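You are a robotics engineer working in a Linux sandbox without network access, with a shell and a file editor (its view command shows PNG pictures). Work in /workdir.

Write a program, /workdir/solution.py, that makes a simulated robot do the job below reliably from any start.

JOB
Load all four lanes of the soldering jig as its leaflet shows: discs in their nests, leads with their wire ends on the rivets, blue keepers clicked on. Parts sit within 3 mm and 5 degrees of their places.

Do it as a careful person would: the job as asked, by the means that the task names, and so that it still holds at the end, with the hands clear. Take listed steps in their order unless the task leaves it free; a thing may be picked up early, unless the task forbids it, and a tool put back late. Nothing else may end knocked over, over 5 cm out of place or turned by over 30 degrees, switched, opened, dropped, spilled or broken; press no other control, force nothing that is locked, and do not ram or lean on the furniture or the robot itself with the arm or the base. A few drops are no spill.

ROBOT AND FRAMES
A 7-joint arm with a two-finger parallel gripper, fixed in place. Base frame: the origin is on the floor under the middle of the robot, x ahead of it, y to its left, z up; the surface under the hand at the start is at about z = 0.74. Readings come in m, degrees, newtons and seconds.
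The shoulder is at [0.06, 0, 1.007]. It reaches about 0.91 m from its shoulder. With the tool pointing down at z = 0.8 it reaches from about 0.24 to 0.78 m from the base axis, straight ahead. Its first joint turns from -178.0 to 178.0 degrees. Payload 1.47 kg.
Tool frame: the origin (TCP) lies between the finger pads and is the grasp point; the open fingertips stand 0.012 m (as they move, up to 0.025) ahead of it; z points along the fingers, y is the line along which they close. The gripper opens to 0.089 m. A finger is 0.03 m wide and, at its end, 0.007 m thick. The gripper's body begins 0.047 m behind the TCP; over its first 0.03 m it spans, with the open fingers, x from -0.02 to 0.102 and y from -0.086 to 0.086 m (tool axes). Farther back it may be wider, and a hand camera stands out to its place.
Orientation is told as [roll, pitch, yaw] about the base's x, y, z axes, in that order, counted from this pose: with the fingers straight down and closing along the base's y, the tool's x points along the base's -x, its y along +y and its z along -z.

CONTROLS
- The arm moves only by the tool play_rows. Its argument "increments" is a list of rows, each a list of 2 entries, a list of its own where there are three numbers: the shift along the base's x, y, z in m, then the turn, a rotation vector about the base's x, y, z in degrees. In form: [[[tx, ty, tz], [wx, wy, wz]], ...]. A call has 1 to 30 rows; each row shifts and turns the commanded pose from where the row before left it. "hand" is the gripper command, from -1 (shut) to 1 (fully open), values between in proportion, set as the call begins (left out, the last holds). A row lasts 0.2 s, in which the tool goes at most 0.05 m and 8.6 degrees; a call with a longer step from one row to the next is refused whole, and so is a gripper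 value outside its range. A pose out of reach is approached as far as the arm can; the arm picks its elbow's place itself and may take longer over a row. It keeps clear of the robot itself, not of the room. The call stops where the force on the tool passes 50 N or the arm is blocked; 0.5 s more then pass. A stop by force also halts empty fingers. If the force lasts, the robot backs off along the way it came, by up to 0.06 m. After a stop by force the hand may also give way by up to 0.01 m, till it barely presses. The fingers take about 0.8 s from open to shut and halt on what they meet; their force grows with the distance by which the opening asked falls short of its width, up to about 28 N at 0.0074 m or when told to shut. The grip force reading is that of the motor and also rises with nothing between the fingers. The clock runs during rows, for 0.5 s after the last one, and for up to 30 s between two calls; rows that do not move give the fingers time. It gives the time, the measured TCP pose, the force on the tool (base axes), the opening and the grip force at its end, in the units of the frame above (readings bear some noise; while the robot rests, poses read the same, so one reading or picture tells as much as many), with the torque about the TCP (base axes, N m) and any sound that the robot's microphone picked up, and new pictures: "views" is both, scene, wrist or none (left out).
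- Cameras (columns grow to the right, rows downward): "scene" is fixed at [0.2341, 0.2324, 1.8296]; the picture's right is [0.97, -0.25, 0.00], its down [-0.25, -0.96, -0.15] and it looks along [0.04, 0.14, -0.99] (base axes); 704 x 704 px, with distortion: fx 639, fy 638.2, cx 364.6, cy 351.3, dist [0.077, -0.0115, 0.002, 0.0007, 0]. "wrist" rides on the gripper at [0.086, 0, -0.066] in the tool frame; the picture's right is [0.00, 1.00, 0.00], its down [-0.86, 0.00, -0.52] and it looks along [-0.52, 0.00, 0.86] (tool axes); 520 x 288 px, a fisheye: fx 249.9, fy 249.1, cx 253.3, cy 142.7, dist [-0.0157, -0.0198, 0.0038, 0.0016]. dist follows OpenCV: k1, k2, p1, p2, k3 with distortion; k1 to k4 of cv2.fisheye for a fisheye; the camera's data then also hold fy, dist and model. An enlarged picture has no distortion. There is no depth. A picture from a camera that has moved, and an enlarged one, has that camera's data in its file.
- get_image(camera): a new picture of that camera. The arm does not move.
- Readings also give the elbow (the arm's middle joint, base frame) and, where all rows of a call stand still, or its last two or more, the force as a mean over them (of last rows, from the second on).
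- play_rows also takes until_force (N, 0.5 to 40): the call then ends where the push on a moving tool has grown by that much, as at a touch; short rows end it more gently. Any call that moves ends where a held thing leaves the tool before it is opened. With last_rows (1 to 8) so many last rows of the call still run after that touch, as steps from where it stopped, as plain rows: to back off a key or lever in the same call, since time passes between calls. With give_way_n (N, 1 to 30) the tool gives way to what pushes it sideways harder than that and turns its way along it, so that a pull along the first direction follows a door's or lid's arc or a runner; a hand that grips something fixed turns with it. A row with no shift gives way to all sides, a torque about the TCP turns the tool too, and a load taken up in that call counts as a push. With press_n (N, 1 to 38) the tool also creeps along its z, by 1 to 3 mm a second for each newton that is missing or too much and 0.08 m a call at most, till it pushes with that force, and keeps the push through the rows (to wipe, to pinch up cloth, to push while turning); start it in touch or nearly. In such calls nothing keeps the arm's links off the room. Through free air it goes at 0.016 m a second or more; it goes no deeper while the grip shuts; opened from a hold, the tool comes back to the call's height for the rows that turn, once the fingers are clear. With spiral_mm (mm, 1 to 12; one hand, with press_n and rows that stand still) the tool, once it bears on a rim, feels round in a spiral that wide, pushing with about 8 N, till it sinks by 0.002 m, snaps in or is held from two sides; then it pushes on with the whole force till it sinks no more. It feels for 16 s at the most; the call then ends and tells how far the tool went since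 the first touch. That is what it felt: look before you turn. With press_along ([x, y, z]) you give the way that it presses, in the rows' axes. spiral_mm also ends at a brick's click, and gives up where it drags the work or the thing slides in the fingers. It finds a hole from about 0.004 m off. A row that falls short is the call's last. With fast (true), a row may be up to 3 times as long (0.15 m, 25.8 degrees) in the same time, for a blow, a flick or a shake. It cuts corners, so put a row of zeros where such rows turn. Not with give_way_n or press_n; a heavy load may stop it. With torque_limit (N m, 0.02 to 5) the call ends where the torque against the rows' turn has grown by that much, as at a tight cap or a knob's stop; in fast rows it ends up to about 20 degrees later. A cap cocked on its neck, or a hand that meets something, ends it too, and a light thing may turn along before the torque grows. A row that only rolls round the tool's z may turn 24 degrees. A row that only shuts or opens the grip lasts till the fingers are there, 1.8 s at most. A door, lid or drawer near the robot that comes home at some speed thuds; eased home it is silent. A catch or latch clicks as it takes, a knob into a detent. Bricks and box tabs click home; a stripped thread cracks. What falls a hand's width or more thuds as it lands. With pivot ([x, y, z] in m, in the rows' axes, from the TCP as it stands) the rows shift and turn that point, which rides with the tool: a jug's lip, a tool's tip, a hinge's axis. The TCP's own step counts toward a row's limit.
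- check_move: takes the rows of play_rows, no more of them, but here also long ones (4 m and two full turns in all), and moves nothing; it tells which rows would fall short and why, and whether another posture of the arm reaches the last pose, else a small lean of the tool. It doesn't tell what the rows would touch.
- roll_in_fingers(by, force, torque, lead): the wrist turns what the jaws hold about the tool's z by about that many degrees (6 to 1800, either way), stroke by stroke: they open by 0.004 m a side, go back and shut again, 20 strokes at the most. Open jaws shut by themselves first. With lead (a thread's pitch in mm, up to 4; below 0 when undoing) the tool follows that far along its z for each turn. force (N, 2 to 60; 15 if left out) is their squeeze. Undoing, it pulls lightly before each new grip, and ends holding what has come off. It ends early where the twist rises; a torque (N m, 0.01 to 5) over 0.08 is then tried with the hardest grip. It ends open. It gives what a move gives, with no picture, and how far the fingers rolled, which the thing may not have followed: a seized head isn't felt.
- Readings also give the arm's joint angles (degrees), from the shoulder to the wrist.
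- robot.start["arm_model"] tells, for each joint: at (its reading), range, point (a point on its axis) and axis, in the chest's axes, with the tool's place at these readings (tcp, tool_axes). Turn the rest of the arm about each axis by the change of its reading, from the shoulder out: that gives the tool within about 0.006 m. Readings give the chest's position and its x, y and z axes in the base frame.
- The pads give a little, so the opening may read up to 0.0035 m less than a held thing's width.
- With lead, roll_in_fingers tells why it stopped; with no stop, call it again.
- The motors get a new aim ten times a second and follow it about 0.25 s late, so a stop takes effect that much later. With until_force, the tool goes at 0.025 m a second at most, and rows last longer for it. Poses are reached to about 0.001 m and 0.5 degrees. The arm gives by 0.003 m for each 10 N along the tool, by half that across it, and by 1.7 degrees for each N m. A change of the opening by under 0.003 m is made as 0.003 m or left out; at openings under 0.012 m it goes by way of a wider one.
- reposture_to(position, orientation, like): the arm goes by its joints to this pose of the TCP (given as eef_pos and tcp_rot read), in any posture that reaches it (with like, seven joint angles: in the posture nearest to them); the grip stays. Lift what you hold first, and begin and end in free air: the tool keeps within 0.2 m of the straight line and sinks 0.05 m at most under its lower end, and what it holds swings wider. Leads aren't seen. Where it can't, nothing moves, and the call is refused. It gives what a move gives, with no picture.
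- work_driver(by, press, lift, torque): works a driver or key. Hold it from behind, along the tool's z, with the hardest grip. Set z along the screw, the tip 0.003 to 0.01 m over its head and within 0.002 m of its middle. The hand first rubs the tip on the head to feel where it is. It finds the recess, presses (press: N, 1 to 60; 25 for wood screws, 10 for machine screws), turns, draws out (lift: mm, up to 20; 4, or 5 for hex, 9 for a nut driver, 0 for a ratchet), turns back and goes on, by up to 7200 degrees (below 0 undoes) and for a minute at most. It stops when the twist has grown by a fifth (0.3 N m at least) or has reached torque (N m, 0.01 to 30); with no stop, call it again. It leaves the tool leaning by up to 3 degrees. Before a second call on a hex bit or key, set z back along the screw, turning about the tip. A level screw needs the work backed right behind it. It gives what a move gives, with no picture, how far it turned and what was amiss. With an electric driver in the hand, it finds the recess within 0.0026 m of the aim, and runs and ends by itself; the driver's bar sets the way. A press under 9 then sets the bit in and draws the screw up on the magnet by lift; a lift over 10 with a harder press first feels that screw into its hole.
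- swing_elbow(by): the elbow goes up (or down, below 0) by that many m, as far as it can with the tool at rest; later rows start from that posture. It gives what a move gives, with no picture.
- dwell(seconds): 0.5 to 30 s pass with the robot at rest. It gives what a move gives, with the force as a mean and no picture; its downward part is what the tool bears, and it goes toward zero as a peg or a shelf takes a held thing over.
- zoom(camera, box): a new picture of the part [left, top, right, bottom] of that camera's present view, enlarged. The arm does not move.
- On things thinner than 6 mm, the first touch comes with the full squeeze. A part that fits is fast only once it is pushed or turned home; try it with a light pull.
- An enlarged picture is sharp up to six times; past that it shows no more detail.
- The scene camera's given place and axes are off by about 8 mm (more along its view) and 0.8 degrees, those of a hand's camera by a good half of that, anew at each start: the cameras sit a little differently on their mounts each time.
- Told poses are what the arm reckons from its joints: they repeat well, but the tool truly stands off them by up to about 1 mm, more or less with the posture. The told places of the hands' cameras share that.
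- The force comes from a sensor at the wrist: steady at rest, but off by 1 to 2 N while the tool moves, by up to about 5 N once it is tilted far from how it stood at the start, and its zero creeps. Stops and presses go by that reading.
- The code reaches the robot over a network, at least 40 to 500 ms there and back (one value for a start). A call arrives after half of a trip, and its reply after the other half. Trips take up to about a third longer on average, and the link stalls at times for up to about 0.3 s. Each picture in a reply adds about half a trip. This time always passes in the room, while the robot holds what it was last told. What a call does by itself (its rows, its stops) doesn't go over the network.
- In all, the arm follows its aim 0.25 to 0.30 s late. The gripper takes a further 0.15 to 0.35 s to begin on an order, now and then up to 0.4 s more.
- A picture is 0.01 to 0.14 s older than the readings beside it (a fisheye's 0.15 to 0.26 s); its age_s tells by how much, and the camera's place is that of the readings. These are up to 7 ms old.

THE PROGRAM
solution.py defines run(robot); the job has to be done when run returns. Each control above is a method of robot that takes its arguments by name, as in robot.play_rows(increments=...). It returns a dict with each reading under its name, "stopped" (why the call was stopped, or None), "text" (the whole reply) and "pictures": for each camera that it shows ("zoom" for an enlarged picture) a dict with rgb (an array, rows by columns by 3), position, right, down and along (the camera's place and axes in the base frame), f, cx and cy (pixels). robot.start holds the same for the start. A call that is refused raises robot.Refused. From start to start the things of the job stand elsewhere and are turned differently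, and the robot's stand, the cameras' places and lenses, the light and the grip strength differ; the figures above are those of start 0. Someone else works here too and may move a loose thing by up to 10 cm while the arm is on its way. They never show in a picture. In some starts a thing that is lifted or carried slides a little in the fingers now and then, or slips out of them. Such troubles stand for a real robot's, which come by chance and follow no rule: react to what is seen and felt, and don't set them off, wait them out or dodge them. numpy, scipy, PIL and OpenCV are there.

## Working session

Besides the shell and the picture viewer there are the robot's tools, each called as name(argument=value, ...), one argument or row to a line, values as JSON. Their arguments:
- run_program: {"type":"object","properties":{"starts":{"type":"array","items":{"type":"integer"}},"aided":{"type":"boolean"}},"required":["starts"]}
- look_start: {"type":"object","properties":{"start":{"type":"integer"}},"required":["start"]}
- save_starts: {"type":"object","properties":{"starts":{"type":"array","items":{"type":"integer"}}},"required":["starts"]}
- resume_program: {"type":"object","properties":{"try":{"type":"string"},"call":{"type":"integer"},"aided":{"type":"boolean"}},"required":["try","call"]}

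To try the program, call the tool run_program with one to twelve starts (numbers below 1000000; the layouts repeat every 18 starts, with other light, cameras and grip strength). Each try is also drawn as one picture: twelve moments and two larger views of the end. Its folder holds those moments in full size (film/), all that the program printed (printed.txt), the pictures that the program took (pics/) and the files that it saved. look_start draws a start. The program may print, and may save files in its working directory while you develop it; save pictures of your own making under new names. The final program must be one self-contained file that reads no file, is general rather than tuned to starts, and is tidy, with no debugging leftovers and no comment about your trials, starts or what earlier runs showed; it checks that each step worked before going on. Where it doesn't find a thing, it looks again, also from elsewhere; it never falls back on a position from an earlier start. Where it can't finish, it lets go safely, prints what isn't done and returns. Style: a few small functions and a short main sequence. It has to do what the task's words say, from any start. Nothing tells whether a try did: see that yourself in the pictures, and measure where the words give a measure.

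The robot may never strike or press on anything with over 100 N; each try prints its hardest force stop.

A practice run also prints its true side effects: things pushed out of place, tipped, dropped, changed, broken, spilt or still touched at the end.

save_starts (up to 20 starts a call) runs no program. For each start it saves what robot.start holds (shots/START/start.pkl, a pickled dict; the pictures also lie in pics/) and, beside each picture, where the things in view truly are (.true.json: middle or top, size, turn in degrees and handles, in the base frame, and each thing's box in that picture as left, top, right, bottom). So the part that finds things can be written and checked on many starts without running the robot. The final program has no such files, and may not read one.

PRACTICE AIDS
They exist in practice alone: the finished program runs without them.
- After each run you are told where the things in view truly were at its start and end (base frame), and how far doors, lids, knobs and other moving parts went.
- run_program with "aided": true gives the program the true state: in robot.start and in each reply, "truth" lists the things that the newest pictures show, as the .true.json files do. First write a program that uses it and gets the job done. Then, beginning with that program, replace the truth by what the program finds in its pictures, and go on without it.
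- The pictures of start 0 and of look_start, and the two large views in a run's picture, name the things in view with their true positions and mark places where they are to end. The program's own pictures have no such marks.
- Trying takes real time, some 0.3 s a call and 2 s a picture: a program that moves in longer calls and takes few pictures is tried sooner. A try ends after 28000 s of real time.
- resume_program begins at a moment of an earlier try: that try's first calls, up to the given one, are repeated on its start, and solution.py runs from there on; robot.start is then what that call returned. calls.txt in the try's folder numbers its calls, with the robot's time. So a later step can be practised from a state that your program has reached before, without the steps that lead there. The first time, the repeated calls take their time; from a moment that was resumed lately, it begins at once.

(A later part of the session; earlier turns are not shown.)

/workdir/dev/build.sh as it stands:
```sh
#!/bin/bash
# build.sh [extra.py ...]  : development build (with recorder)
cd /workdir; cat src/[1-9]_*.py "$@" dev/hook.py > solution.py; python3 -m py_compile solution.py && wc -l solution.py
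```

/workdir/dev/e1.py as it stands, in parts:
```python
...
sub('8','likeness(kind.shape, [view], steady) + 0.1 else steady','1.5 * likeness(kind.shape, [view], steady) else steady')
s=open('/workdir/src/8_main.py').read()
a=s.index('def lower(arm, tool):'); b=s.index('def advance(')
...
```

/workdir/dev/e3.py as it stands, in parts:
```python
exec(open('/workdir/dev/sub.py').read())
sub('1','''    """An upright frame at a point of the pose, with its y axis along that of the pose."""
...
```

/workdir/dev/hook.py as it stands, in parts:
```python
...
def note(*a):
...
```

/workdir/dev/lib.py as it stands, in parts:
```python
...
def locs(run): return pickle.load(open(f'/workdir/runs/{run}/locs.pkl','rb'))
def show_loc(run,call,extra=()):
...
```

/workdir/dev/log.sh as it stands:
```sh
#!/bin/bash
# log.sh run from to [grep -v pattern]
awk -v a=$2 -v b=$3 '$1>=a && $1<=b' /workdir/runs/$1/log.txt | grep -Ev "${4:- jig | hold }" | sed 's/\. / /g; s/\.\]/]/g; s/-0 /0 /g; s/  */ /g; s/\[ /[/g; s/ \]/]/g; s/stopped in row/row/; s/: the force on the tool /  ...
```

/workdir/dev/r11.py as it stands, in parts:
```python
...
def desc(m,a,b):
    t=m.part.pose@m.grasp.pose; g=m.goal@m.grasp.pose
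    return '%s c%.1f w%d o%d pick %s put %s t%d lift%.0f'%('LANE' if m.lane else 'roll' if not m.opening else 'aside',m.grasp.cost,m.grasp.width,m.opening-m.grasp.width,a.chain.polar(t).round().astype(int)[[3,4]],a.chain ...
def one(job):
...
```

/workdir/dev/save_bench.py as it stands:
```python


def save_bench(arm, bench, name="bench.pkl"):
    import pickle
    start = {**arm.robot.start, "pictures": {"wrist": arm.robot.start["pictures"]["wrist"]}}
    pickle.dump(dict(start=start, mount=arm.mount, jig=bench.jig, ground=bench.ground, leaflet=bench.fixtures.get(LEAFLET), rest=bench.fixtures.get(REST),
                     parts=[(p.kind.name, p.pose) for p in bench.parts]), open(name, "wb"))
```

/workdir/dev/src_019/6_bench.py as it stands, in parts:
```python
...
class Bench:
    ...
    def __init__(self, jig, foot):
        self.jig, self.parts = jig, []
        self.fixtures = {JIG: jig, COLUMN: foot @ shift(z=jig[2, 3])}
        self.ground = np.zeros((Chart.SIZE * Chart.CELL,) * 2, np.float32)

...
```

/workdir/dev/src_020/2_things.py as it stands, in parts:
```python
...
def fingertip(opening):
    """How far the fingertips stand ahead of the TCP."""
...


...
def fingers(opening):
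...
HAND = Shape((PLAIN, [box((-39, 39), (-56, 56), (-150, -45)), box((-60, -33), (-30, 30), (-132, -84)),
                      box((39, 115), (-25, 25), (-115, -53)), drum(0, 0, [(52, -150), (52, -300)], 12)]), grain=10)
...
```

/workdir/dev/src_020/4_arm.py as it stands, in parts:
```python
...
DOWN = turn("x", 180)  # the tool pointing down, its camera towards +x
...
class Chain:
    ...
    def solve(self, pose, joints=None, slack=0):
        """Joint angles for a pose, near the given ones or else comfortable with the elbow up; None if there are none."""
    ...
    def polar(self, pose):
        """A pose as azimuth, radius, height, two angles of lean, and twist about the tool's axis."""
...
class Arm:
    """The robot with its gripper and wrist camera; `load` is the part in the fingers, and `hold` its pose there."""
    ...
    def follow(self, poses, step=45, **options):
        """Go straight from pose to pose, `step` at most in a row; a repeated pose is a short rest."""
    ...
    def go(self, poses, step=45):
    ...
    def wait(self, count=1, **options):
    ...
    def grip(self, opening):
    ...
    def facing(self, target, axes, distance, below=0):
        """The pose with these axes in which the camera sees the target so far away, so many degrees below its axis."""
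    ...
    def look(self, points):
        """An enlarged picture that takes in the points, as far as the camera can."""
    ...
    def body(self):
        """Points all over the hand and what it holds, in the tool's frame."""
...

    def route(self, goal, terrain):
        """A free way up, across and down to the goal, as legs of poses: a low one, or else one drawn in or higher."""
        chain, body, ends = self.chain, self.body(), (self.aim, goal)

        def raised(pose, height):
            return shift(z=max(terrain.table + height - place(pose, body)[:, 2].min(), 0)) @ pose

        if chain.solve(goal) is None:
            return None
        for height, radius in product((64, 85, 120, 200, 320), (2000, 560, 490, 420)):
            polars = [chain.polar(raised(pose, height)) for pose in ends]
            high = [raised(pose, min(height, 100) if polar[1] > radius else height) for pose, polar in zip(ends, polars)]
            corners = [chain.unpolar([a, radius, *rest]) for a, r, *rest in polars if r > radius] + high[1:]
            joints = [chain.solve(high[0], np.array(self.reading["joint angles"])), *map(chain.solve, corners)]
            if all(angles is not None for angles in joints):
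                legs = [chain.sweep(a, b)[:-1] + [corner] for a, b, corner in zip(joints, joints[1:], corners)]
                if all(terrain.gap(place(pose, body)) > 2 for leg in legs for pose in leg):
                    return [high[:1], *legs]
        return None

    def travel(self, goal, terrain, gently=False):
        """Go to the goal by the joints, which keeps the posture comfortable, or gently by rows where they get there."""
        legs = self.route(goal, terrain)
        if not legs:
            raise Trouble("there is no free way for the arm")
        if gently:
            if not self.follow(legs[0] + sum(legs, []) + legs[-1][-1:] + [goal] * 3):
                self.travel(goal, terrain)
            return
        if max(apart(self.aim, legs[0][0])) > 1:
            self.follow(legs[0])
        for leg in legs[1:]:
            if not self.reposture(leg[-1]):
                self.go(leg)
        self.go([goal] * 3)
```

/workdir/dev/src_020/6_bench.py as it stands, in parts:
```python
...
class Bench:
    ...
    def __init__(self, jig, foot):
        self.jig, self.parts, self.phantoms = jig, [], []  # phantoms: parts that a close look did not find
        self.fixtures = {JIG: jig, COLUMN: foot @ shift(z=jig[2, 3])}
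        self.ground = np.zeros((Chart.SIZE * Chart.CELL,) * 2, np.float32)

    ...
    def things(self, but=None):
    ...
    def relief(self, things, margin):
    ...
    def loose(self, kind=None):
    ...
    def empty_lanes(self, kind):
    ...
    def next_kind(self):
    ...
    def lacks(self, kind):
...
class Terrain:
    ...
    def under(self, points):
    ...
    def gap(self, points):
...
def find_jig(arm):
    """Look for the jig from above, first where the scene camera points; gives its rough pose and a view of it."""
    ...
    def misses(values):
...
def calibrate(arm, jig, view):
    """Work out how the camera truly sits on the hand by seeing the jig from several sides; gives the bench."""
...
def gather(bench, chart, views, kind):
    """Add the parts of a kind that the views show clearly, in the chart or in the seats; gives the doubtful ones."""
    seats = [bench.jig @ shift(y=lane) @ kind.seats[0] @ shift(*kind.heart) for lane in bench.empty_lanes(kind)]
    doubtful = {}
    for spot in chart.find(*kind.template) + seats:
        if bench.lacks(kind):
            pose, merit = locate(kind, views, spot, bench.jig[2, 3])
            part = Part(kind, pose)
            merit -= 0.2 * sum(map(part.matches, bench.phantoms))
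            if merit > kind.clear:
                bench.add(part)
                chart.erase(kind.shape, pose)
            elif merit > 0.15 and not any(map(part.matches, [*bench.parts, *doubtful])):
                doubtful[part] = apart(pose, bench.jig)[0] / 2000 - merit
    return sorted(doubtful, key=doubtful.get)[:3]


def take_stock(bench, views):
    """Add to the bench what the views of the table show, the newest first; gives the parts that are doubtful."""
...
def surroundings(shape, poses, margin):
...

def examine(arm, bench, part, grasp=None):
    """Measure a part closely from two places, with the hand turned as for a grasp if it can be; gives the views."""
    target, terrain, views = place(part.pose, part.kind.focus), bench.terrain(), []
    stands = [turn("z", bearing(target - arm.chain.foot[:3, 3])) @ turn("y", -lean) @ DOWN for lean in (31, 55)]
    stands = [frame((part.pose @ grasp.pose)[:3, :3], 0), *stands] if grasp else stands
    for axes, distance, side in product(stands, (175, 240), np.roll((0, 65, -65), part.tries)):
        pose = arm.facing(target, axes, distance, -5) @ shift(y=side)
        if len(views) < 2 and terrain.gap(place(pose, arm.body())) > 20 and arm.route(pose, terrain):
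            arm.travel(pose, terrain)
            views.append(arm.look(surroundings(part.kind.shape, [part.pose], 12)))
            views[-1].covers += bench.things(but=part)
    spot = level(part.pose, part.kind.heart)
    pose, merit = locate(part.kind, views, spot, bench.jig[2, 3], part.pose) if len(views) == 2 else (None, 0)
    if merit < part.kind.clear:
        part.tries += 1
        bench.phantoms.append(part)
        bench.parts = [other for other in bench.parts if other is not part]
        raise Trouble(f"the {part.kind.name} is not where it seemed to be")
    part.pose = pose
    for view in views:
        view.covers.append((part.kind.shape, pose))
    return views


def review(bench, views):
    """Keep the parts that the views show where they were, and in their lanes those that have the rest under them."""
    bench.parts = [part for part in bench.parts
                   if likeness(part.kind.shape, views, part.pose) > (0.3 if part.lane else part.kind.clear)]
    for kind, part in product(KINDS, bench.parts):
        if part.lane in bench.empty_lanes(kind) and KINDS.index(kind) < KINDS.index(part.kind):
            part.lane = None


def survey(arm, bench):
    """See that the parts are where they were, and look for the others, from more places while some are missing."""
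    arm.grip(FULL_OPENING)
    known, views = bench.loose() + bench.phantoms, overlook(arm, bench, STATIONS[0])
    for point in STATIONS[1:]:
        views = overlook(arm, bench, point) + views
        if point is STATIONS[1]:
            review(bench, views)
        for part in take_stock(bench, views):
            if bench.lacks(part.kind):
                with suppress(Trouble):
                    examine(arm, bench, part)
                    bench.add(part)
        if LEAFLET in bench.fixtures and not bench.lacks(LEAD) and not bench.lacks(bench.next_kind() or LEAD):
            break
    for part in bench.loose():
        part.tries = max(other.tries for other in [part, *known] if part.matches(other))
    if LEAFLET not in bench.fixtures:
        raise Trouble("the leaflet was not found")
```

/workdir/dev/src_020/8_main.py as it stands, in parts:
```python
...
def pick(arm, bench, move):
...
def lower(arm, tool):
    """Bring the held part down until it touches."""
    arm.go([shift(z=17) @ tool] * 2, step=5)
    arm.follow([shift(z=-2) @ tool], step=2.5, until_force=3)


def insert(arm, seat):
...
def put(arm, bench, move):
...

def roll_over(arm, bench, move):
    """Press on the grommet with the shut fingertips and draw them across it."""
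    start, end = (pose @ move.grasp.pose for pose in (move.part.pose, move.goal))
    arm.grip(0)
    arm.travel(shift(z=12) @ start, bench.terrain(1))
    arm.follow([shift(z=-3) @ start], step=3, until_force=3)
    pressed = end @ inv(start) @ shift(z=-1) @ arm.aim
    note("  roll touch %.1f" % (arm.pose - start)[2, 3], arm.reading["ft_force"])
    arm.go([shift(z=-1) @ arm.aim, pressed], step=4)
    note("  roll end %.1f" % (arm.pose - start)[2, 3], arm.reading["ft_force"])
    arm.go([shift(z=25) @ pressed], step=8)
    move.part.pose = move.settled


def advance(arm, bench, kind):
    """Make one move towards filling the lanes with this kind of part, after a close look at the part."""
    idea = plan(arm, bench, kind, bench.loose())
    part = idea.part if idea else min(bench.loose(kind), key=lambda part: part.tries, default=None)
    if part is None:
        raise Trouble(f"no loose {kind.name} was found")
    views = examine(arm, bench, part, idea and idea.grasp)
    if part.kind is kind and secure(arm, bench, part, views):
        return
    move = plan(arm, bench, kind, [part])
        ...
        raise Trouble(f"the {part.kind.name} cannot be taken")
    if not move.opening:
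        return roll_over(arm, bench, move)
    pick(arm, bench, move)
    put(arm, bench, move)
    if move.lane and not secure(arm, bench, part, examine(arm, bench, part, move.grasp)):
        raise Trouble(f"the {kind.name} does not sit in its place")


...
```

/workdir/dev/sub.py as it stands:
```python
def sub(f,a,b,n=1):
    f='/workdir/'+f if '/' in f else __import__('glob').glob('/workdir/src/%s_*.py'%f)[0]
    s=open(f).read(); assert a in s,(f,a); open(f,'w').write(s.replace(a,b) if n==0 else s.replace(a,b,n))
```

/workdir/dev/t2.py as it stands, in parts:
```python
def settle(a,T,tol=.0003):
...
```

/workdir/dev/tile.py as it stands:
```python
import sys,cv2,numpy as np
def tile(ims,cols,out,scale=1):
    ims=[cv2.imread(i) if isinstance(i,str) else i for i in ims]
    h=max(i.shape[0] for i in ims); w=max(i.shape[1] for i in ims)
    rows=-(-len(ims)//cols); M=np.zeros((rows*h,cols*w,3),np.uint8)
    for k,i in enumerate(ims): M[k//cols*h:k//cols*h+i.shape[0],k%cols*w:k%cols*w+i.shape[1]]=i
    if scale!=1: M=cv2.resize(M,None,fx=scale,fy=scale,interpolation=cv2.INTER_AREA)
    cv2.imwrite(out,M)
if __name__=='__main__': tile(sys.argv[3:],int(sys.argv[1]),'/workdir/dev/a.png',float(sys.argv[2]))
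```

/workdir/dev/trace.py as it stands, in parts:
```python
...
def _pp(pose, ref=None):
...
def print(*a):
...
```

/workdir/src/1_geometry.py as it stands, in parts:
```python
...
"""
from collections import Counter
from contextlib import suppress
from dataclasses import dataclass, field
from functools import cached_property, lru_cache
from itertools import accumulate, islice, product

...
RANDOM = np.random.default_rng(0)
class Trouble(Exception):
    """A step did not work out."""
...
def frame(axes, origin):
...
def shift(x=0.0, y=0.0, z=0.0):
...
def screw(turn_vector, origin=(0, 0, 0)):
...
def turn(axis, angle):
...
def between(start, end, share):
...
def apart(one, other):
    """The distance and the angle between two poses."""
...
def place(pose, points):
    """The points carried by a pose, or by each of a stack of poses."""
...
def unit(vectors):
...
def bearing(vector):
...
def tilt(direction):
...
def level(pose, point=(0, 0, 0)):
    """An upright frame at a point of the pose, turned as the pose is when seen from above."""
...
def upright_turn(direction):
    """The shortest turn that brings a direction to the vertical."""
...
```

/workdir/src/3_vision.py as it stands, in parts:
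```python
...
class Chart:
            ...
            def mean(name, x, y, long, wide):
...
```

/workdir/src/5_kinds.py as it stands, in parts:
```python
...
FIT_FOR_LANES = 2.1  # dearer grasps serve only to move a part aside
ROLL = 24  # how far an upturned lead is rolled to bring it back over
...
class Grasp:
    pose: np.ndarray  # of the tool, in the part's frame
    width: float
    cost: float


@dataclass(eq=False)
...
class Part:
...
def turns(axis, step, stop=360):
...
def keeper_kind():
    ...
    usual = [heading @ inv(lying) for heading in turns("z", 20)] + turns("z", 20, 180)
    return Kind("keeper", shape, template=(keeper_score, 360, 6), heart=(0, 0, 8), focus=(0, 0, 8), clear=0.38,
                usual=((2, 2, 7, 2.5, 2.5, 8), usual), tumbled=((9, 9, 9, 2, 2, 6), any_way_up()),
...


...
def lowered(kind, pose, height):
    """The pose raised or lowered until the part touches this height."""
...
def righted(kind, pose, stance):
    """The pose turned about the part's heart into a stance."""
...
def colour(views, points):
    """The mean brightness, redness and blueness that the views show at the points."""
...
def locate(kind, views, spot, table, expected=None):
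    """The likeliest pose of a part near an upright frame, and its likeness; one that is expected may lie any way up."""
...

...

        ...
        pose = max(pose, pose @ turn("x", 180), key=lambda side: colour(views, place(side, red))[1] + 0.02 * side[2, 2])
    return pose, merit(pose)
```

```bash
cd /workdir; export OMP_NUM_THREADS=1 OPENBLAS_NUM_THREADS=1; cat > /tmp/e.py <<'E'
exec(open('/workdir/dev/sub.py').read())
sub('5','''    return pose, merit(pose)
''','''    if kind is KEEPER and colour(views, place(pose, kind.shape.cloud[::8])) @ (0, -1, 1) < 0.15:
        return pose, 0
    return pose, merit(pose)
''')
sub('5','clear=0.38','clear=0.34')
sub('6','''            part = Part(kind, pose)
            merit -= 0.2 * sum(map(part.matches, bench.phantoms))
            if merit > kind.clear:
''','''            part = Part(kind, pose)
            part.tries = sum(map(part.matches, bench.phantoms))
            merit -= part.tries / 10
            if merit > kind.clear and not part.tries:
''')
s=open('/workdir/src/6_bench.py').read()
i=s.index('def examine('); j=s.index('def review(')
s=s[:i]+'''def viewpoints(arm, terrain, part, grasp):
    """Pairs of poses from which to see a part in depth, the first with the hand turned as for the grasp if it can be."""
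    target = place(part.pose, part.kind.focus)
    stands = [turn("z", bearing(target - arm.chain.foot[:3, 3]) + twist) @ turn("y", -lean) @ DOWN
              for twist, lean in ((0, 31), (70, 10), (-70, 10), (0, 55), (0, -10))]
    for axes in [frame((part.pose @ grasp.pose)[:3, :3], 0), *stands] if grasp else stands:
        poses = (arm.facing(target, axes, distance, -5) @ shift(y=side)
                 for distance, side in product((175, 240), np.roll((0, 65, -65), part.tries)))
        pair = list(islice((pose for pose in poses
                            if terrain.gap(place(pose, arm.body())) > 20 and arm.route(pose, terrain)), 2))
        if len(pair) == 2:
            yield pair


def examine(arm, bench, part, grasp=None):
    """Measure a part from close by, from more sides if it is hard to see; gives the views."""
    terrain, views, merit = bench.terrain(), [], 0
    for pair in islice(viewpoints(arm, terrain, part, grasp), 2):
        for stand in pair:
            arm.travel(stand, terrain)
            views.append(arm.look(surroundings(part.kind.shape, [part.pose], 12)))
            views[-1].covers += bench.things(but=part)
        pose, merit = locate(part.kind, views, level(part.pose, part.kind.heart), bench.jig[2, 3], part.pose)
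        if not 0.2 < merit < 0.52:
            break
    if merit < part.kind.clear:
        bench.phantoms.append(part)
        bench.parts = [other for other in bench.parts if other is not part]
        raise Trouble(f"the {part.kind.name} is not where it seemed to be")
    part.pose = pose
    for view in views:
        view.covers.append((part.kind.shape, pose))
    return views


'''+s[j:]
open('/workdir/src/6_bench.py','w').write(s)
sub('6','''    known, views = bench.loose() + bench.phantoms, overlook''','''    known, views = bench.loose(), overlook''')
sub('6','''        for part in take_stock(bench, views):
            if bench.lacks(part.kind):
''','''        doubtful, needed = take_stock(bench, views), (LEAD, bench.next_kind() or LEAD)
        for part in doubtful:
            if part.kind in needed and bench.lacks(part.kind):
''')
sub('6','''not bench.lacks(LEAD) and not bench.lacks(bench.next_kind() or LEAD):''','''not any(map(bench.lacks, needed)):''')
sub('6','''        self.jig, self.parts, self.phantoms = jig, [], []  # phantoms: parts that a close look did not find
''','''        self.jig, self.parts = jig, []
        self.phantoms, self.misses = [], []  # parts that a close look did not find; tool poses at which a grasp failed
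''')
E
python3 /tmp/e.py
cat > src/7_plan.py <<'E'
# ---------------------------------------------------------------- choosing the next move

# How far the fingers open beyond a part's width, and how far they keep from other things: roomy, or else tight.
FITS = ((14, 4), (8, 1), (4, 0))


@dataclass
class Move:
    """A part to be brought to a goal, in a lane or else in a better place, and the pose in which it will settle."""
    part: Part
    grasp: Grasp
    opening: float
    goal: np.ndarray
    settled: np.ndarray
    lane: float = None
    lifts: bool = True


@lru_cache(maxsize=500)
def hand_cloud(width, opening, points="cloud"):
    """Points on the hand as its fingers go from the one opening to the other."""
    stages = np.linspace(width, opening, 2 + int(opening - width) // 20)
    return np.vstack([getattr(shape, points) for shape in (HAND, *(fingers(round(stage)) for stage in stages))])


class Planner:
    """Finds moves for one part, with a given play of the fingers and margin to other things."""

    def __init__(self, arm, bench, part, play, margin):
        self.chain, self.bench, self.part, self.kind, self.play = arm.chain, bench, part, part.kind, play
        self.terrain = bench.terrain(margin, but=part)

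    def hand(self, pose, grasp, points="cloud"):
        return place(pose @ grasp.pose, hand_cloud(grasp.width, grasp.width + grasp.slack + self.play, points))

    def allows(self, pose, grasp):
        """Whether the hand can come down on the part at this pose, and shut and open there."""
        tool = pose @ grasp.pose
        return (tool[2, 2] < -0.4 and all(self.terrain.gap(self.hand(pose, grasp, p)) > 0.3 for p in ("corners", "cloud"))
                and abs(self.chain.polar(tool)[3]) < 35 and all(max(apart(tool, miss)) > 5 for miss in self.bench.misses)
                and all(self.chain.solve(shift(z=rise) @ tool, slack=3) is not None for rise in (0, 70)))

    def covered(self):
        """Whether another part lies over the part."""
        points = self.part.points
        over = self.bench.relief(self.bench.things(but=self.part), 1).under(points)
        return (over > points[:, 2] - self.terrain.table + 9).any()

    def cost(self, grasp):
        camera_inward = -unit(self.part.pose[:2, 3] - self.chain.foot[:2, 3]) @ (self.part.pose @ grasp.pose)[:2, 0]
        return grasp.cost + camera_inward / 12

    def move(self, grasp, goal, settled, **details):
        return Move(self.part, grasp, grasp.width + grasp.slack + self.play, goal, settled, **details)

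    def to_lane(self):
        part, jig = self.part, self.bench.jig
        lanes = sorted(self.bench.empty_lanes(self.kind), key=lambda y: -abs(y - (inv(jig) @ part.pose)[1, 3]))
        seats = [(lane, jig @ shift(y=lane) @ seat) for lane, seat in product(lanes, self.kind.seats)]
        taken = self.bench.relief([(other.kind.shape, other.pose) for other in self.bench.loose() if other is not part], 6)
        seats = [(lane, seat) for lane, seat in seats if not taken.under(place(seat, self.kind.shape.cloud)).any()]
        for grasp in sorted((grasp for grasp in self.kind.grasps if grasp.cost < FIT_FOR_LANES), key=self.cost):
            if self.allows(part.pose, grasp):
                for lane, seat in sorted(seats, key=lambda item: abs(self.chain.polar(item[1] @ grasp.pose)[5]) > 90):
                    if self.allows(seat, grasp):
                        return self.move(grasp, seat, seat, lane=lane)

    def rolled_over(self, pose):
        """A stroke of the shut fingertips across the grommet of a lead that lies upside down on the bare table."""
        if self.kind is not LEAD or tilt(pose[:3, 2]) < 165 or pose[2, 3] > self.terrain.table + 12:
            return None
        for way, end in product((1, -1), (90, -90)):
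            tool = level(pose) @ shift(3.5, -way * ROLL / 2, 10 + fingertip(0)) @ turn("z", end) @ DOWN
            stroke = Grasp(inv(pose) @ tool, 0, 0)
            poses = [shift(*level(pose)[:3, 1] * way * ROLL * share) @ pose for share in (0, 0.7, 1.4, 2)]
            swept = place(np.array(poses[:3]), LEAD.shape.cloud).reshape(-1, 3)
            if (self.terrain.under(swept).max() <= 0 <= self.floor.under(swept).min()
                    and all(self.allows(stage, stroke) for stage in poses)):
                return Move(self.part, stroke, 0, poses[3], poses[2] @ turn("x", 180), lifts=False)

    def pinches(self):
        """Loose grasps from all sides and at two heights, which do not go by the part's faces; the best first."""
        points = self.part.points
        for rise, lean, offset, heading in product((2, 7), (0, 20), (0, 6, -6, 12, -12, 18, -18), turns("z", 10)):
            pinch = shift(*points[:, :2].mean(0), points[:, 2].min() + rise) @ heading @ shift(x=offset)
            x, y, z = place(inv(pinch), points).T
            caught = y[(abs(x) < 15) & (z > 1)]
            if len(caught) > len(points) / 8:
                pinch = pinch @ shift(y=(caught.min() + caught.max()) / 2, z=15 * np.sin(np.radians(lean)))
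                tool = pinch @ turn("y", -lean) @ DOWN @ shift(z=-fingertip(18))
                yield Grasp(inv(self.part.pose) @ tool, 10, 0, slack=round(np.ptp(caught)) - 10)

    def dragged(self):
        """A loose grasp that draws a hemmed-in part over what it lies on to where it has more room."""
        points, best = self.part.points, (1, None)
        low = self.terrain.heights < points[:, 2].min() - self.terrain.table + 4
        room = np.minimum(cv2.distanceTransform(np.uint8(low & (self.terrain.heights >= 0)), cv2.DIST_L2, 3), 40)
        cells = self.terrain.cells
        for grasp in islice((grasp for grasp in self.pinches() if self.allows(self.part.pose, grasp)), 12):
            for heading in turns("z", 30):
                start = before = room[cells(points)].mean()
                for way in (shift(*distance * heading[:3, 0]) for distance in range(4, 50, 4)):
                    after, goal = room[cells(place(way, points))].mean(), way @ self.part.pose
                    if after <= before or self.terrain.gap(self.hand(goal, grasp)) < 0.3:
                        break
                    before = after
                    if after - start > best[0] + 1 and self.allows(goal, grasp):
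                        best = after - start, self.move(grasp, goal, goal, lifts=False)
        return best[1]

    @cached_property
    def floor(self):
        return self.bench.terrain(14, but=self.part)

    @cached_property
    def spots(self):
        """Upright frames on the bare table, each turned away from the arm's foot; the best first."""
        spots = np.array([self.chain.foot @ turn("z", azimuth) @ shift(radius, 0, self.floor.table)
                          for azimuth, radius in product(range(-165, 166, 2), range(400, 680, 20))])
        points = spots[:, :3, 3]
        costs = (norm(points - self.part.pose[:3, 3], axis=1) / 2 + RANDOM.uniform(0, 30, len(spots))
                 + abs(norm(points[:, :2] - self.chain.foot[:2, 3], axis=1) - 540))
        return spots[[k for k in costs.argsort() if not self.floor.under(points[[k]])]]

    def free_places(self, pose):
        """The places on the bare table for a pose that is given in the frame of a spot."""
        poses, cloud = self.spots @ pose, self.kind.shape.cloud
        points = place(poses, cloud[::len(cloud) // 150])
        return poses[~self.floor.under(points.reshape(-1, 3)).reshape(len(poses), -1).any(1)]

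    def releases(self, start, stance, grasps):
        """(grasp, pose) pairs for letting go the part, taken at a start, so that it falls into a stance; the best first."""
        slant, found = upright_turn(stance[:3, :3] @ start[2, :3]), []
        grasps = [grasp for grasp in grasps if (start @ grasp.pose)[2, 2] < -0.4]
        for angle in {min(norm(slant), self.kind.tipping * share) for share in (0, 0.8, 1)}:
            pose = lowered(self.kind, screw(angle * unit(slant)) @ stance @ shift(*np.negative(self.kind.heart)), 0)
            for grasp in grasps:
                if (pose @ grasp.pose)[2, 2] < -0.4 and (lift := 0.5 - self.hand(pose, grasp, "corners")[:, 2].min()) < 7:
                    found.append((self.cost(grasp) + angle / 90 + max(lift, 0) / 2, grasp, shift(z=max(lift, 0)) @ pose))
        return [entry[1:] for entry in sorted(found, key=lambda entry: entry[0])]

    def onward(self, stance):
        """The best grasps with which the part can go on from a stance on the table: to a lane, or else upright."""
        start, upright = lowered(self.kind, stance, 0), self.kind.stances[0]
        grasps = [grasp for grasp in self.kind.grasps if self.hand(start, grasp, "corners")[:, 2].min() > 0.3]
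        if stance is upright:
            return [grasp for grasp in grasps if grasp.cost < 0.7]
        return list(dict.fromkeys(grasp for grasp, _ in self.releases(start, upright, grasps)))[:12]

    def aside(self, grasps):
        """A move to a free place from which the part can go on, in the best stance that can be managed."""
        takes = lru_cache(maxsize=None)(lambda grasp: self.allows(self.part.pose, grasp))
        for stance in self.kind.stances:
            onward = self.onward(stance)
            for grasp, released in islice((p for p in self.releases(self.part.pose, stance, grasps) if takes(p[0])), 5):
                def awkwardness(heading):
                    *_, sideways, inward, twist = self.chain.polar(self.spots[0] @ heading @ released @ grasp.pose)
                    return abs(sideways) + max(inward, 0) + abs(twist) / 20

                for heading in sorted(turns("z", 15), key=awkwardness):
                    for goal in self.free_places(heading @ released)[:20]:
                        after = lowered(self.kind, righted(self.kind, goal, stance), self.floor.table)
                        if self.allows(goal, grasp) and (self.rolled_over(after) or not onward and self.kind is not LEAD
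                                                         or any(self.allows(after, again) for again in onward)):
                            return self.move(grasp, goal, after)


def plan(arm, bench, kind, parts):
    """The next move towards filling the lanes with this kind: straight there, or else by way of a better place."""
    def planners(ranks):
        for part, sizes in sorted(product(ranks, FITS), key=lambda pair: (ranks[pair[0]] + pair[0].tries // 3,
                                                                          -pair[1][0], pair[0].tries)):
            if part.tries < 12:
                yield Planner(arm, bench, part, *sizes)

    own = {part: 1 for part in parts if part.kind is kind}
    seats = bench.relief([(kind.shape, bench.jig @ shift(y=y) @ kind.seats[0]) for y in bench.empty_lanes(kind)], 20)
    fellows = bench.relief([(kind.shape, part.pose) for part in bench.loose(kind)], 30)
    ranks = {**{part: 2 for part in parts if fellows.under(part.points).any()}, **own,
             **{part: 0 for part in parts if seats.under(part.points).any()}}
    moves = chain((each.to_lane() for each in planners(own) if not each.covered()),
                  (each.rolled_over(each.part.pose) or each.aside(each.kind.grasps)
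                   for each in planners(ranks) if not each.covered()),
                  (each.dragged() for each in planners(ranks) if each.kind is not LEAD))
    return next(filter(None, moves), None)


E
cat > /tmp/e.py <<'E'
exec(open('/workdir/dev/sub.py').read())
sub('1','from itertools import accumulate, islice, product','from itertools import accumulate, chain, islice, product')
sub('1','from collections import Counter\n','')
sub('1','from dataclasses import dataclass, field','from dataclasses import dataclass')
sub('5','''    width: float
    cost: float
''','''    width: float
    cost: float
    slack: float = 0  # how much wider than that the part may stand between the fingers
''')
s=open('/workdir/src/4_arm.py').read()
i=s.index('    def route('); j=s.index('    def travel(')
s=s[:i]+s[i:j].replace('chain, body, ends = self.chain, self.body(), (self.aim, goal)','links, body, ends = self.chain, self.body(), (self.aim, goal)').replace(' chain.',' links.').replace('[chain.','[links.').replace('(chain.','(links.')+s[j:]
open('/workdir/src/4_arm.py','w').write(s)
s=open('/workdir/src/8_main.py').read()
i=s.index('def roll_over('); j=s.index('def advance(')
s=s[:i]+'''def stroke(arm, bench, move):
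    """Move a part without lifting it: between the fingers, or rolling under their shut tips."""
    part, start = move.part, move.part.pose @ move.grasp.pose
    arm.grip(move.opening)
    arm.travel(shift(z=25) @ start, bench.terrain(1, but=part))
    arm.follow([start if move.opening else shift(z=-4) @ start], step=4, until_force=4)
    note("  stroke touch %.1f" % (arm.pose - start)[2, 3], arm.reading["ft_force"])
    arm.grip(0)
    arm.follow([move.goal @ inv(part.pose) @ arm.aim], step=4, until_force=12)
    note("  stroke end", (arm.pose - start)[:3, 3], arm.reading["ft_force"], "w %.1f" % arm.opening)
    part.pose = move.settled
    arm.grip(move.opening)
    arm.go([shift(z=30) @ arm.aim], step=8)


'''+s[j:]
s=s.replace('''    if not move.opening:
        return roll_over(arm, bench, move)
    pick(arm, bench, move)
    put(arm, bench, move)
''','''    bench.misses.append(part.pose @ move.grasp.pose)
    if not move.lifts:
        return stroke(arm, bench, move)
    pick(arm, bench, move)
    bench.misses.pop()
    put(arm, bench, move)
''')
open('/workdir/src/8_main.py','w').write(s)
sub('/workdir/dev/r11.py'[9:],"'roll' if not m.opening else 'aside'","'roll' if not m.opening else 'aside' if m.lifts else 'drag%d'%apart(m.goal,m.part.pose)[0]")
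E
python3 /tmp/e.py; grep -n "links\.\|chain" src/4_arm.py | sed -n 1,30p | cut -c1-140; timeout 550 python3 dev/r11.py lead disc keeper > /tmp/r11.txt; grep -v "s: LANE" /tmp/r11.txt | sed 's/ lift-*0//g; s/ o14//g; s/  */ /g; s/\[ /[/g' | cut -c1-210
```

```text
70:        self.robot, self.reading, self.chain = robot, robot.start, Chain(robot.start)
125:                                              like=self.chain.solve(pose).tolist())
155:        links, body, ends = self.chain, self.body(), (self.aim, goal)
160:        if links.solve(goal) is None:
163:            polars = [links.polar(raised(pose, height)) for pose in ends]
165:            corners = [links.unpolar([a, radius, *rest]) for a, r, *rest in polars if r > radius] + high[1:]
166:            joints = [links.solve(high[0], np.array(self.reading["joint angles"])), *map(links.solve, corners)]
168:                legs = [links.sweep(a, b)[:-1] + [corner] for a, b, corner in zip(joints, joints[1:], corners)]
lead 1 t156 [-107 14 31] 3s: aside c3.0 w9 pick [4 4] put [6 1] t178 | roll c0.0 w0 o0 pick [0 0] put [0 0] t1 | LANE c0.1
lead 2 t59 [-74 -56 36] 1s: aside c3.0 w9 pick [32 -5] put [13 -16] t1 | LANE c0.1
lead 4 t54 [-34 -81 15] 1s: aside c3.0 w9 pick [-2 4] put [0 -8] t1 | LANE c0.1
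lead 6 t172 [-31 61 34] 1s: aside c3.0 w9 pick [-32 -19] put [-2 -37] t178 | roll c0.0 w0 o0 pick [0 0] put [0 0] t1 | LANE c0.7
lead 9 t176 [-97 -53 22] 1s: aside c3.0 w9 pick [12 0] put [10 -6] t178 | roll c0.0 w0 o0 pick [0 0] put [0 0] t1 | LANE c0.1
lead 10 t173 [-50 -97 20] 1s: aside c3.0 w9 pick [13 4] put [-4 -13] t178 | roll c0.0 w0 o0 pick [0 0] put [0 0] t1 | LANE c0.1
lead 11 t135 [-76 64 26] 1s: aside c3.0 w9 pick [34 -17] put [2 -24] t1 | LANE c0.1
lead 13 t60 [-107 77 30] 1s: aside c3.0 w9 pick [-19 0] put [-1 -6] t1 | LANE c0.1
lead 16 t106 [-48 154 18] 1s: aside c3.0 w9 pick [-35 -10] put [-9 -35] t1 | LANE c0.1
lead 17 t179 [-66 -63 35] 1s: aside c3.0 w9 pick [13 -1] put [13 1] t178 | roll c0.0 w0 o0 pick [0 0] put [0 0] t1 | LANE c0.1
lead 18 t170 [-65 -107 29] 1s: aside c3.0 w9 pick [26 6] put [25 -9] t178 | roll c0.0 w0 o0 pick [0 0] put [0 0] t1 | LANE c0.1
lead 21 t171 [-95 -146 26] 3s: aside c3.0 w9 pick [-8 -21] put [-8 -21] t178 | roll c0.0 w0 o0 pick [0 0] put [0 0] t1 | LANE c0.1
disc 1 t154 [-100 97 17] 4s: aside c4.8 w25 pick [28 -21] put [-35 -33] t0 lift7 | LANE c0.0
disc 2 t154 [24 62 17] 5s: drag12 c0.0 w10 o38 pick [0 0] put [0 0] t154 lift10 | aside c4.8 w25 o4 pick [-33 8] put [-35 -33] t0 lift6 | LANE c0.0
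disc 3 t16 [21 -86 16] 1s: aside c3.5 w25 pick [0 -4] put [-2 -20] t0 | LANE c0.0
disc 5 t88 [-108 -51 22] 0s: aside c3.0 w28 pick [-15 3] put [-2 -35] t0 | LANE c0.0
disc 7 t154 [-74 -168 7] 3s: aside c3.0 w25 pick [-3 -1] put [0 -3] t154 | aside c3.9 w25 pick [0 -51] put [17 -27] t0 lift4 | LANE c0.0
disc 10 t154 [153 53 7] 4s: aside c3.0 w25 pick [7 -11] put [-3 -13] t154 | aside c4.8 w25 pick [9 33] put [35 -33] t0 lift6 | LANE c0.0
disc 14 t0 [-132 171 13] 1s: aside c3.0 w28 pick [10 24] put [0 -26] t0 | LANE c0.0
disc 18 t171 [105 -59 28] 2s: aside c3.5 w25 pick [-22 8] put [1 -24] t154 | aside c4.8 w25 pick [25 -24] put [35 -33] t0 lift6 | LANE c0.0
disc 19 t0 [-14 256 12] 1s: aside c3.0 w28 pick [-13 -18] put [0 -22] t0 | LANE c0.0
disc 20 t172 [-152 130 14] 4s: aside c3.0 w25 pick [-3 -2] put [3 -13] t154 | aside c3.0 w25 pick [-3 10] put [0 -11] t154 | aside c3.9 w25 pick [0 -59] put [6 -23] t0 lift1 | LANE c0.0
disc 22 t171 [-42 -111 14] 4s: aside c3.0 w25 pick [3 1] put [3 -13] t154 | aside c4.8 w25 pick [-9 33] put [35 -33] t0 lift6 | LANE c0.0
disc 24 t154 [9 -278 7] 2s: aside c3.0 w25 pick [-3 -5] put [0 5] t154 | aside c3.9 w25 pick [0 -59] put [6 -23] t0 lift1 | LANE c0.0
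disc 25 t154 [-192 322 7] 3s: aside c3.0 w25 pick [-3 -8] put [0 -8] t154 | aside c3.0 w25 pick [-7 8] put [0 -11] t154 | aside c3.9 w25 pick [0 -59] put [6 -23] t0 lift1 | LANE c0.0
keeper 0 t90 [-59 47 18] 2s: FAIL
keeper 1 t90 [-144 91 18] 2s: drag48 c0.0 w10 o19 pick [-12 16] put [-11 16] t90 lift11 | aside c0.0 w15 pick [0 0] put [0 -62] t0 | LANE c0.0
keeper 2 t90 [35 -92 18] 2s: drag48 c0.0 w10 o28 pick [0 0] put [0 0] t89 lift11 | aside c0.0 w15 pick [1 -1] put [0 -62] t0 | LANE c0.0
keeper 3 t0 [29 -20 18] 2s: FAIL
keeper 4 t0 [-66 32 18] 4s: drag12 c0.0 w10 o12 pick [0 0] put [0 0] t0 lift10 | drag12 c0.0 w10 o12 pick [0 0] put [0 0] t0 lift10 | FAIL
keeper 5 t90 [-64 95 16] 6s: drag48 c0.0 w10 o30 pick [0 0] put [0 0] t89 lift10 | aside c3.0 w20 o13 pick [11 -10] put [-4 -14] t89 | aside c3.9 w35 pick [15 -4] put [0 -47] t0 | LANE c0.0
keeper 6 t90 [-96 -171 7] 1s: aside c0.0 w15 pick [0 0] put [0 -62] t0 | LANE c0.0
keeper 7 t90 [37 -217 7] 1s: aside c0.0 w15 pick [0 -1] put [0 -62] t0 | LANE c0.0
keeper 8 t90 [-25 -43 17] 1s: FAIL
keeper 9 t0 [77 -52 18] 2s: FAIL
keeper 10 t90 [5 -201 7] 1s: aside c0.0 w15 pick [1 -1] put [0 -62] t0 | LANE c0.0
keeper 11 t90 [-58 -222 7] 1s: aside c0.0 w15 pick [1 -2] put [0 -62] t0 | LANE c0.0
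keeper 12 t90 [-52 -56 16] 2s: FAIL
keeper 13 t130 [-132 57 25] 3s: FAIL
keeper 14 t180 [62 124 13] 2s: aside c3.6 w35 pick [0 -1] put [0 -62] t90 | aside c0.0 w15 pick [0 0] put [0 -62] t0 | LANE c0.0
keeper 15 t130 [172 96 13] 2s: FAIL
keeper 16 t90 [40 18 17] 5s: drag3 c0.0 w10 o22 pick [0 0] put [0 0] t90 lift10 | drag3 c0.0 w10 o26 pick [0 0] put [0 0] t90 lift10 | FAIL
keeper 17 t72 [84 -50 28] 2s: FAIL
keeper 18 t90 [-135 -43 16] 2s: drag15 c0.0 w10 o35 pick [0 0] put [0 0] t89 lift10 | aside c3.6 w35 o8 pick [1 0] put [0 -62] t0 lift7 | LANE c0.0
keeper 20 t116 [-207 -54 24] 1s: FAIL
```

```bash
cd /workdir; cat > dev/t6.py <<'E'


def _truth(robot, name, near):
    t = robot.get_image(camera="scene").get("truth")
    t = t["things"] if isinstance(t, dict) else t
    t = [x for x in t if x["name"].endswith(name)]
    x = min(t, key=lambda x: norm(1000 * np.array(x["centre"]) - near))
    return 1000 * np.array(x["centre"]), x["yaw"], x["tilt"]
def run(robot):
    arm = Arm(robot); bench = calibrate(arm, *find_jig(arm)); survey(arm, bench)
    ks = sorted(bench.loose(KEEPER), key=lambda p: abs(arm.chain.polar(p.pose)[1] - 520))[:2]
    for part, force in zip(ks, (2, 5)):
        examine(arm, bench, part); before = part.pose.copy()
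        top = part.points[:, 2].max(); c = place(part.pose, KEEPER.heart)
        out = bearing(c - arm.chain.foot[:3, 3])
        for what in ("drag", "twist"):
            c = place(part.pose, KEEPER.heart); before = part.pose.copy()
            tool = shift(c[0], c[1], top + fingertip(0)) @ turn("z", out) @ DOWN
            if what == "drag": tool = tool @ shift(y=8)
            arm.grip(0); arm.travel(shift(z=15) @ tool, bench.terrain(1))
            arm.follow([shift(z=-4) @ tool], step=3, until_force=force)
            f0 = arm.reading["ft_force"]; z = (arm.pose - tool)[2, 3]
            end = arm.aim @ shift(y=25) if what == "drag" else arm.aim @ turn("z", 40)
            start = arm.aim
            arm.follow([between(start, end, k / 8) for k in range(1, 9)], step=4)
            f1 = arm.reading["ft_force"]
            arm.go([shift(z=30) @ arm.aim], step=8)
            part.pose = end @ inv(start) @ part.pose; want = part.pose.copy()
            try: examine(arm, bench, part)
            except Trouble as t: print("lost", t); break
            print(what, force, "touch %.1f" % z, f0, f1, "moved", _pp(part.pose, before), "miss", _pp(part.pose, want))
    part = min(bench.loose(LEAD), key=lambda p: place(p.pose, LEAD.heart)[2])
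    examine(arm, bench, part)
    m = Planner(arm, bench, part, *FITS[0]); m.rolled_over0 = m.rolled_over
    move = m.aside(LEAD.grasps); pick(arm, bench, move); put(arm, bench, move)
    for k in range(3):
        examine(arm, bench, part); pl = Planner(arm, bench, part, *FITS[2])
        pose = part.pose if tilt(part.pose[:3, 2]) > 90 else part.pose @ turn("x", 180)
        move = pl.rolled_over(pose)
        if not move: print("no roll"); break
        before = part.pose.copy(); part.pose = pose
        stroke(arm, bench, move); want = part.pose.copy()
        examine(arm, bench, part)
        print("roll", int(tilt(before[:3, 2])), "->", int(tilt(part.pose[:3, 2])), _pp(part.pose, want), _pp(part.pose, before))
E
dev/build.sh dev/save_bench.py dev/trace.py dev/t6.py
```

```text
1638 solution.py
```

run_program(
  starts=[0,13],
  aided=true,
)

```text
start 0: the program ran to its end; ended at 269 s after 145 calls; force stops 0; side effects: none; picture: runs/021_start0/film.png
truly, at the start (base frame, m): black holder disc middle [0.526, 0.209, 0.751], turned 67.0 degrees; straight holder lead middle [0.176, 0.591, 0.766], turned -42.0 degrees; black holder disc middle [0.74, 0.362, 0.751], turned -137.0 degrees; straight holder lead middle [0.138, 0.669, 0.747], turned -54.0 degrees; black holder disc middle [0.665, 0.253, 0.751], turned 74.0 degrees; straight holder lead middle [0.239, 0.535, 0.766], turned -42.0 degrees; black holder disc middle [0.452, 0.179, 0.751], turned -72.0 degrees; straight holder lead middle [0.441, 0.484, 0.755], turned -130.0 degrees; blue keeper middle [0.686, 0.389, 0.747], turned -43.0 degrees; blue keeper middle [0.578, 0.244, 0.747], turned -45.0 degrees; blue keeper middle [0.458, 0.254, 0.747], turned 61.0 degrees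; blue keeper middle [0.641, 0.317, 0.747], turned -54.0 degrees; lead rest middle [0.199, 0.522, 0.754], turned -42.0 degrees
truly, at the end (base frame, m): black holder disc middle [0.526, 0.209, 0.751], turned 67.0 degrees; straight holder lead middle [0.176, 0.591, 0.766], turned -42.0 degrees; black holder disc middle [0.74, 0.362, 0.751], turned -137.0 degrees; straight holder lead middle [0.097, 0.649, 0.747], turned -33.0 degrees; black holder disc middle [0.665, 0.253, 0.751], turned 74.0 degrees; straight holder lead middle [0.239, 0.535, 0.766], turned -42.0 degrees; black holder disc middle [0.452, 0.179, 0.751], turned -72.0 degrees; straight holder lead middle [0.441, 0.484, 0.755], turned -130.0 degrees; blue keeper middle [0.686, 0.389, 0.747], turned -43.0 degrees; blue keeper middle [0.58, 0.238, 0.747], turned -48.0 degrees; blue keeper middle [0.462, 0.246, 0.747], turned 59.0 degrees; blue keeper middle [0.641, 0.317, 0.747], turned -54.0 degrees; lead rest middle [0.199, 0.522, 0.754], turned -42.0 degrees; yellow tray middle [-0.06, 0.697, 0.755], turned -45.0 degrees; plasters middle [-0.152, 0.788, 0.751], turned 42.0 degrees; folded teal t-shirt middle [0.078, 0.966, 0.769], turned -44.0 degrees
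drag 2 touch -0.7 [0.1, -0.1, 0.7] [0.3, 0.5, -0.2] moved [-6.8  2.7 12.9] [-4.1 63.4  5.8] miss [-6.7 -9.  -9.2] [-4.1 63.4  5.8]
twist 2 touch -0.7 [0.0, 0.3, 0.6] [0.2, 0.1, 0.1] moved [7.6 0.6 3.9] [  2.7 -63.3  -6.7] miss [5.7 6.5 5.6] [ 38.3 -63.3  15.7]
drag 5 touch -0.9 [0.0, 0.3, 0.6] [0.2, 0.3, -0.1] moved [ 0.  -5.5  2.7] [   0.     0.7 -180. ] miss [ 0.  18.  -5.7] [   0.     0.7 -180. ]
twist 5 touch -1.0 [0.3, 0.2, 0.7] [0.1, 0.2, -0.2] moved [ 0.   0.8 -0.1] [ -0.   -4.9 179.9] miss [ 0.  -4.1  1.4] [   0.   -56.9 -170.7]
Traceback (most recent call last):
  File "solution.py", line 1635, in run
    try: _run(_Rec(robot))
         ~~~~^^^^^^^^^^^^^
  File "solution.py", line 1612, in run
    examine(arm, bench, part)
    ~~~~~~~^^^^^^^^^^^^^^^^^^
  File "solution.py", line 1107, in examine
    raise Trouble(f"the {part.kind.name} is not where it seemed to be")
<run_path>.Trouble: the lead is not where it seemed to be

sim 268 cpu 99 calls 146 pics 29

start 13: the program ran to its end; ended at 247 s after 108 calls; force stops 0; side effects: none; picture: runs/021_start13/film.png
truly, at the start (base frame, m): black holder disc middle [0.617, -0.179, 0.751], turned -53.0 degrees; straight holder lead middle [0.457, 0.258, 0.766], turned -90.0 degrees; black holder disc middle [0.612, -0.243, 0.751], turned -137.0 degrees; straight holder lead middle [0.436, 0.317, 0.747], turned 90.0 degrees; black holder disc middle [0.499, -0.21, 0.751], turned -20.0 degrees; straight holder lead middle [0.456, 0.174, 0.766], turned -90.0 degrees; black holder disc middle [0.525, -0.267, 0.751], turned -108.0 degrees; straight holder lead middle [0.435, -0.012, 0.755], turned 156.0 degrees; blue keeper middle [0.306, -0.254, 0.747], turned 163.0 degrees; blue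 keeper middle [0.305, -0.333, 0.747], turned 153.0 degrees; blue keeper middle [0.372, -0.287, 0.747], turned -15.0 degrees; blue keeper middle [0.628, -0.31, 0.747], turned -150.0 degrees; lead rest middle [0.421, 0.196, 0.754], turned -90.0 degrees; leaflet middle [0.783, -0.104, 0.873], turned -94.0 degrees
truly, at the end (base frame, m): black holder disc middle [0.617, -0.179, 0.751], turned -53.0 degrees; straight holder lead middle [0.457, 0.258, 0.766], turned -90.0 degrees; black holder disc middle [0.612, -0.243, 0.751], turned -137.0 degrees; straight holder lead middle [0.53, 0.351, 0.747], turned -68.0 degrees; black holder disc middle [0.499, -0.21, 0.751], turned -20.0 degrees; straight holder lead middle [0.456, 0.174, 0.766], turned -90.0 degrees; black holder disc middle [0.525, -0.267, 0.751], turned -108.0 degrees; straight holder lead middle [0.435, -0.012, 0.755], turned 156.0 degrees; blue keeper middle [0.306, -0.254, 0.747], turned 163.0 degrees; blue keeper middle [0.302, -0.335, 0.747], turned 153.0 degrees; blue keeper middle [0.371, -0.29, 0.747], turned -17.0 degrees; blue keeper middle [0.628, -0.31, 0.747], turned -150.0 degrees; yellow tray middle [0.35, 0.485, 0.755], turned -90.0 degrees; lead rest middle [0.421, 0.196, 0.754], turned -90.0 degrees; plasters middle [0.35, 0.615, 0.751], turned -3.0 degrees; folded teal t-shirt middle [0.638, 0.578, 0.769], turned -89.0 degrees
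drag 2 touch 2.1 [-0.2, 0.2, 0.8] [-0.1, 0.1, 0.3] moved [10.8  1.5  6.9] [  0.9 -42.4   4.8] miss [ 10.8 -10.5 -15. ] [  0.9 -42.4   4.8]
twist 2 touch 1.9 [-0.1, 0.2, 0.6] [0.2, 0.0, -0.1] moved [-10.4  -0.    4.7] [-2.5 42.4 -4.2] miss [-8.7  6.1  5.8] [ 35.6  39.1 -18.9]
lost the keeper is not where it seemed to be
no roll
sim 246 cpu 85 calls 109 pics 25
```

```bash
cd /workdir; export OMP_NUM_THREADS=1 OPENBLAS_NUM_THREADS=1; dev/log.sh 021_start0 190 300 " jig | stock"; cat > dev/s1.py <<'E'
exec(open('/workdir/dev/lib.py').read())
E_=[e['call'] for e in locs('021_start0') if e['exp']]
ims=show_loc('021_start0',E_[-1])[:4]+show_loc('021_start0',E_[2])[:4]
tile(ims,4,'/workdir/dev/a.png',0.6)
E
python3 dev/s1.py
```

```text
 196.6 call 90  {uf5} row 7 F [0.581, 0.2395, 0.7777] [0.3, 0.2, 0.7]
 208.3 examine #100 keeper [0 -4.1 1.4] [0 -56.9 -170.7] tilt 90 like 0.73
 208.3 PRINT twist 5 touch -1.0 [0.3, 0.2, 0.7] [0.1, 0.2, -0.2] moved [0 0.8 -0.1] [0 -4.9 179.9] miss [0 -4.1 1.4] [0 -56.9 -170.7]
 217.8 examine #108 lead [0.5 -1.9 0] [0 0 -0.1] tilt 1 like 0.77
 228.9 picked w 9.2 [0.3 0 -0.3] [-0.2 -0.2 -0.3]
 235.2 call 118  {uf3} row 8 F [0.0796, 0.6191, 0.7687] [0.2, 0.2, 0.4]
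 246.1 examine #128 lead [0.1 0.8 0] [0 0 -0.2] tilt 1 like 0.81
 254.5 call 133  {uf4} row 8 F [0.0471, 0.5491, 0.7842] [0.2, -0.2, 1.0]
 254.5 stroke touch -0.8 [0.2, -0.2, 1.0]
 258.4 stroke end [-40.2 26.3 -1.5] [0.2, -0.1, 0.0] w 0.0
 268.4 examine #145 lead [0 0.3 0] [0 0 0] tilt 1 like -0.00
 268.4 PRINT Traceback (most recent call last):
 268.4 PRINT sim 268 cpu 99 calls 146 pics 29
021_start0 145 lead exp [np.float32(-0.0)] found -0.0
021_start0 57 keeper exp [np.float32(0.08)] found 0.83
```

View /workdir/dev/a.png

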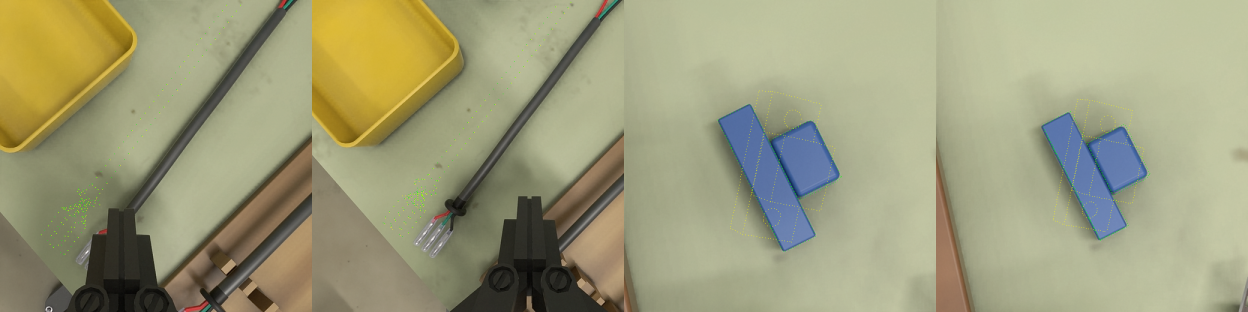

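```bash
cd /workdir; cat > /tmp/e.py <<'E'
exec(open('/workdir/dev/sub.py').read())
sub('8','''    arm.grip(0)
    arm.follow([move.goal @ inv(part.pose) @ arm.aim], step=4, until_force=12)
''','''    arm.grip(0)
    if not move.opening: arm.wait(5, press_n=5)
    arm.follow([move.goal @ inv(part.pose) @ arm.aim], step=3, press_n=5)
''')
sub('8','''    arm.go([shift(z=30) @ arm.aim], step=8)
''','''    arm.go([shift(z=30) @ arm.aim], step=8)
    arm.grip(50)
''')
sub('6','''        pose, merit = locate(part.kind, views, level(part.pose, part.kind.heart), bench.jig[2, 3], part.pose)
''','''        part.pose, merit = locate(part.kind, views, level(part.pose, part.kind.heart), bench.jig[2, 3], part.pose)
''')
sub('6','''    part.pose = pose
    for view in views:
        view.covers.append((part.kind.shape, pose))
''','''    for view in views:
        view.covers.append((part.kind.shape, part.pose))
''')
sub('dev/t6.py','''until_force=force)
''','''until_force=3)
            arm.wait(5, press_n=force)
''')
sub('dev/t6.py','for k in range(1, 9)], step=4)','for k in range(1, 9)], step=4, press_n=force)')
sub('dev/t6.py','(2, 5)','(3, 7)')
sub('dev/t6.py','''step=8)
''','''step=8); arm.grip(50)
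''')
sub('dev/t6.py','if not move: print("no roll"); break','''if not move:
            part.pose = pose; move = pl.aside(LEAD.grasps); pick(arm, bench, move); put(arm, bench, move); part.pose = part.pose @ turn("x", 180); print("no roll"); continue''')
E
python3 /tmp/e.py; dev/build.sh dev/save_bench.py dev/trace.py dev/t6.py
```

```text
1641 solution.py
```

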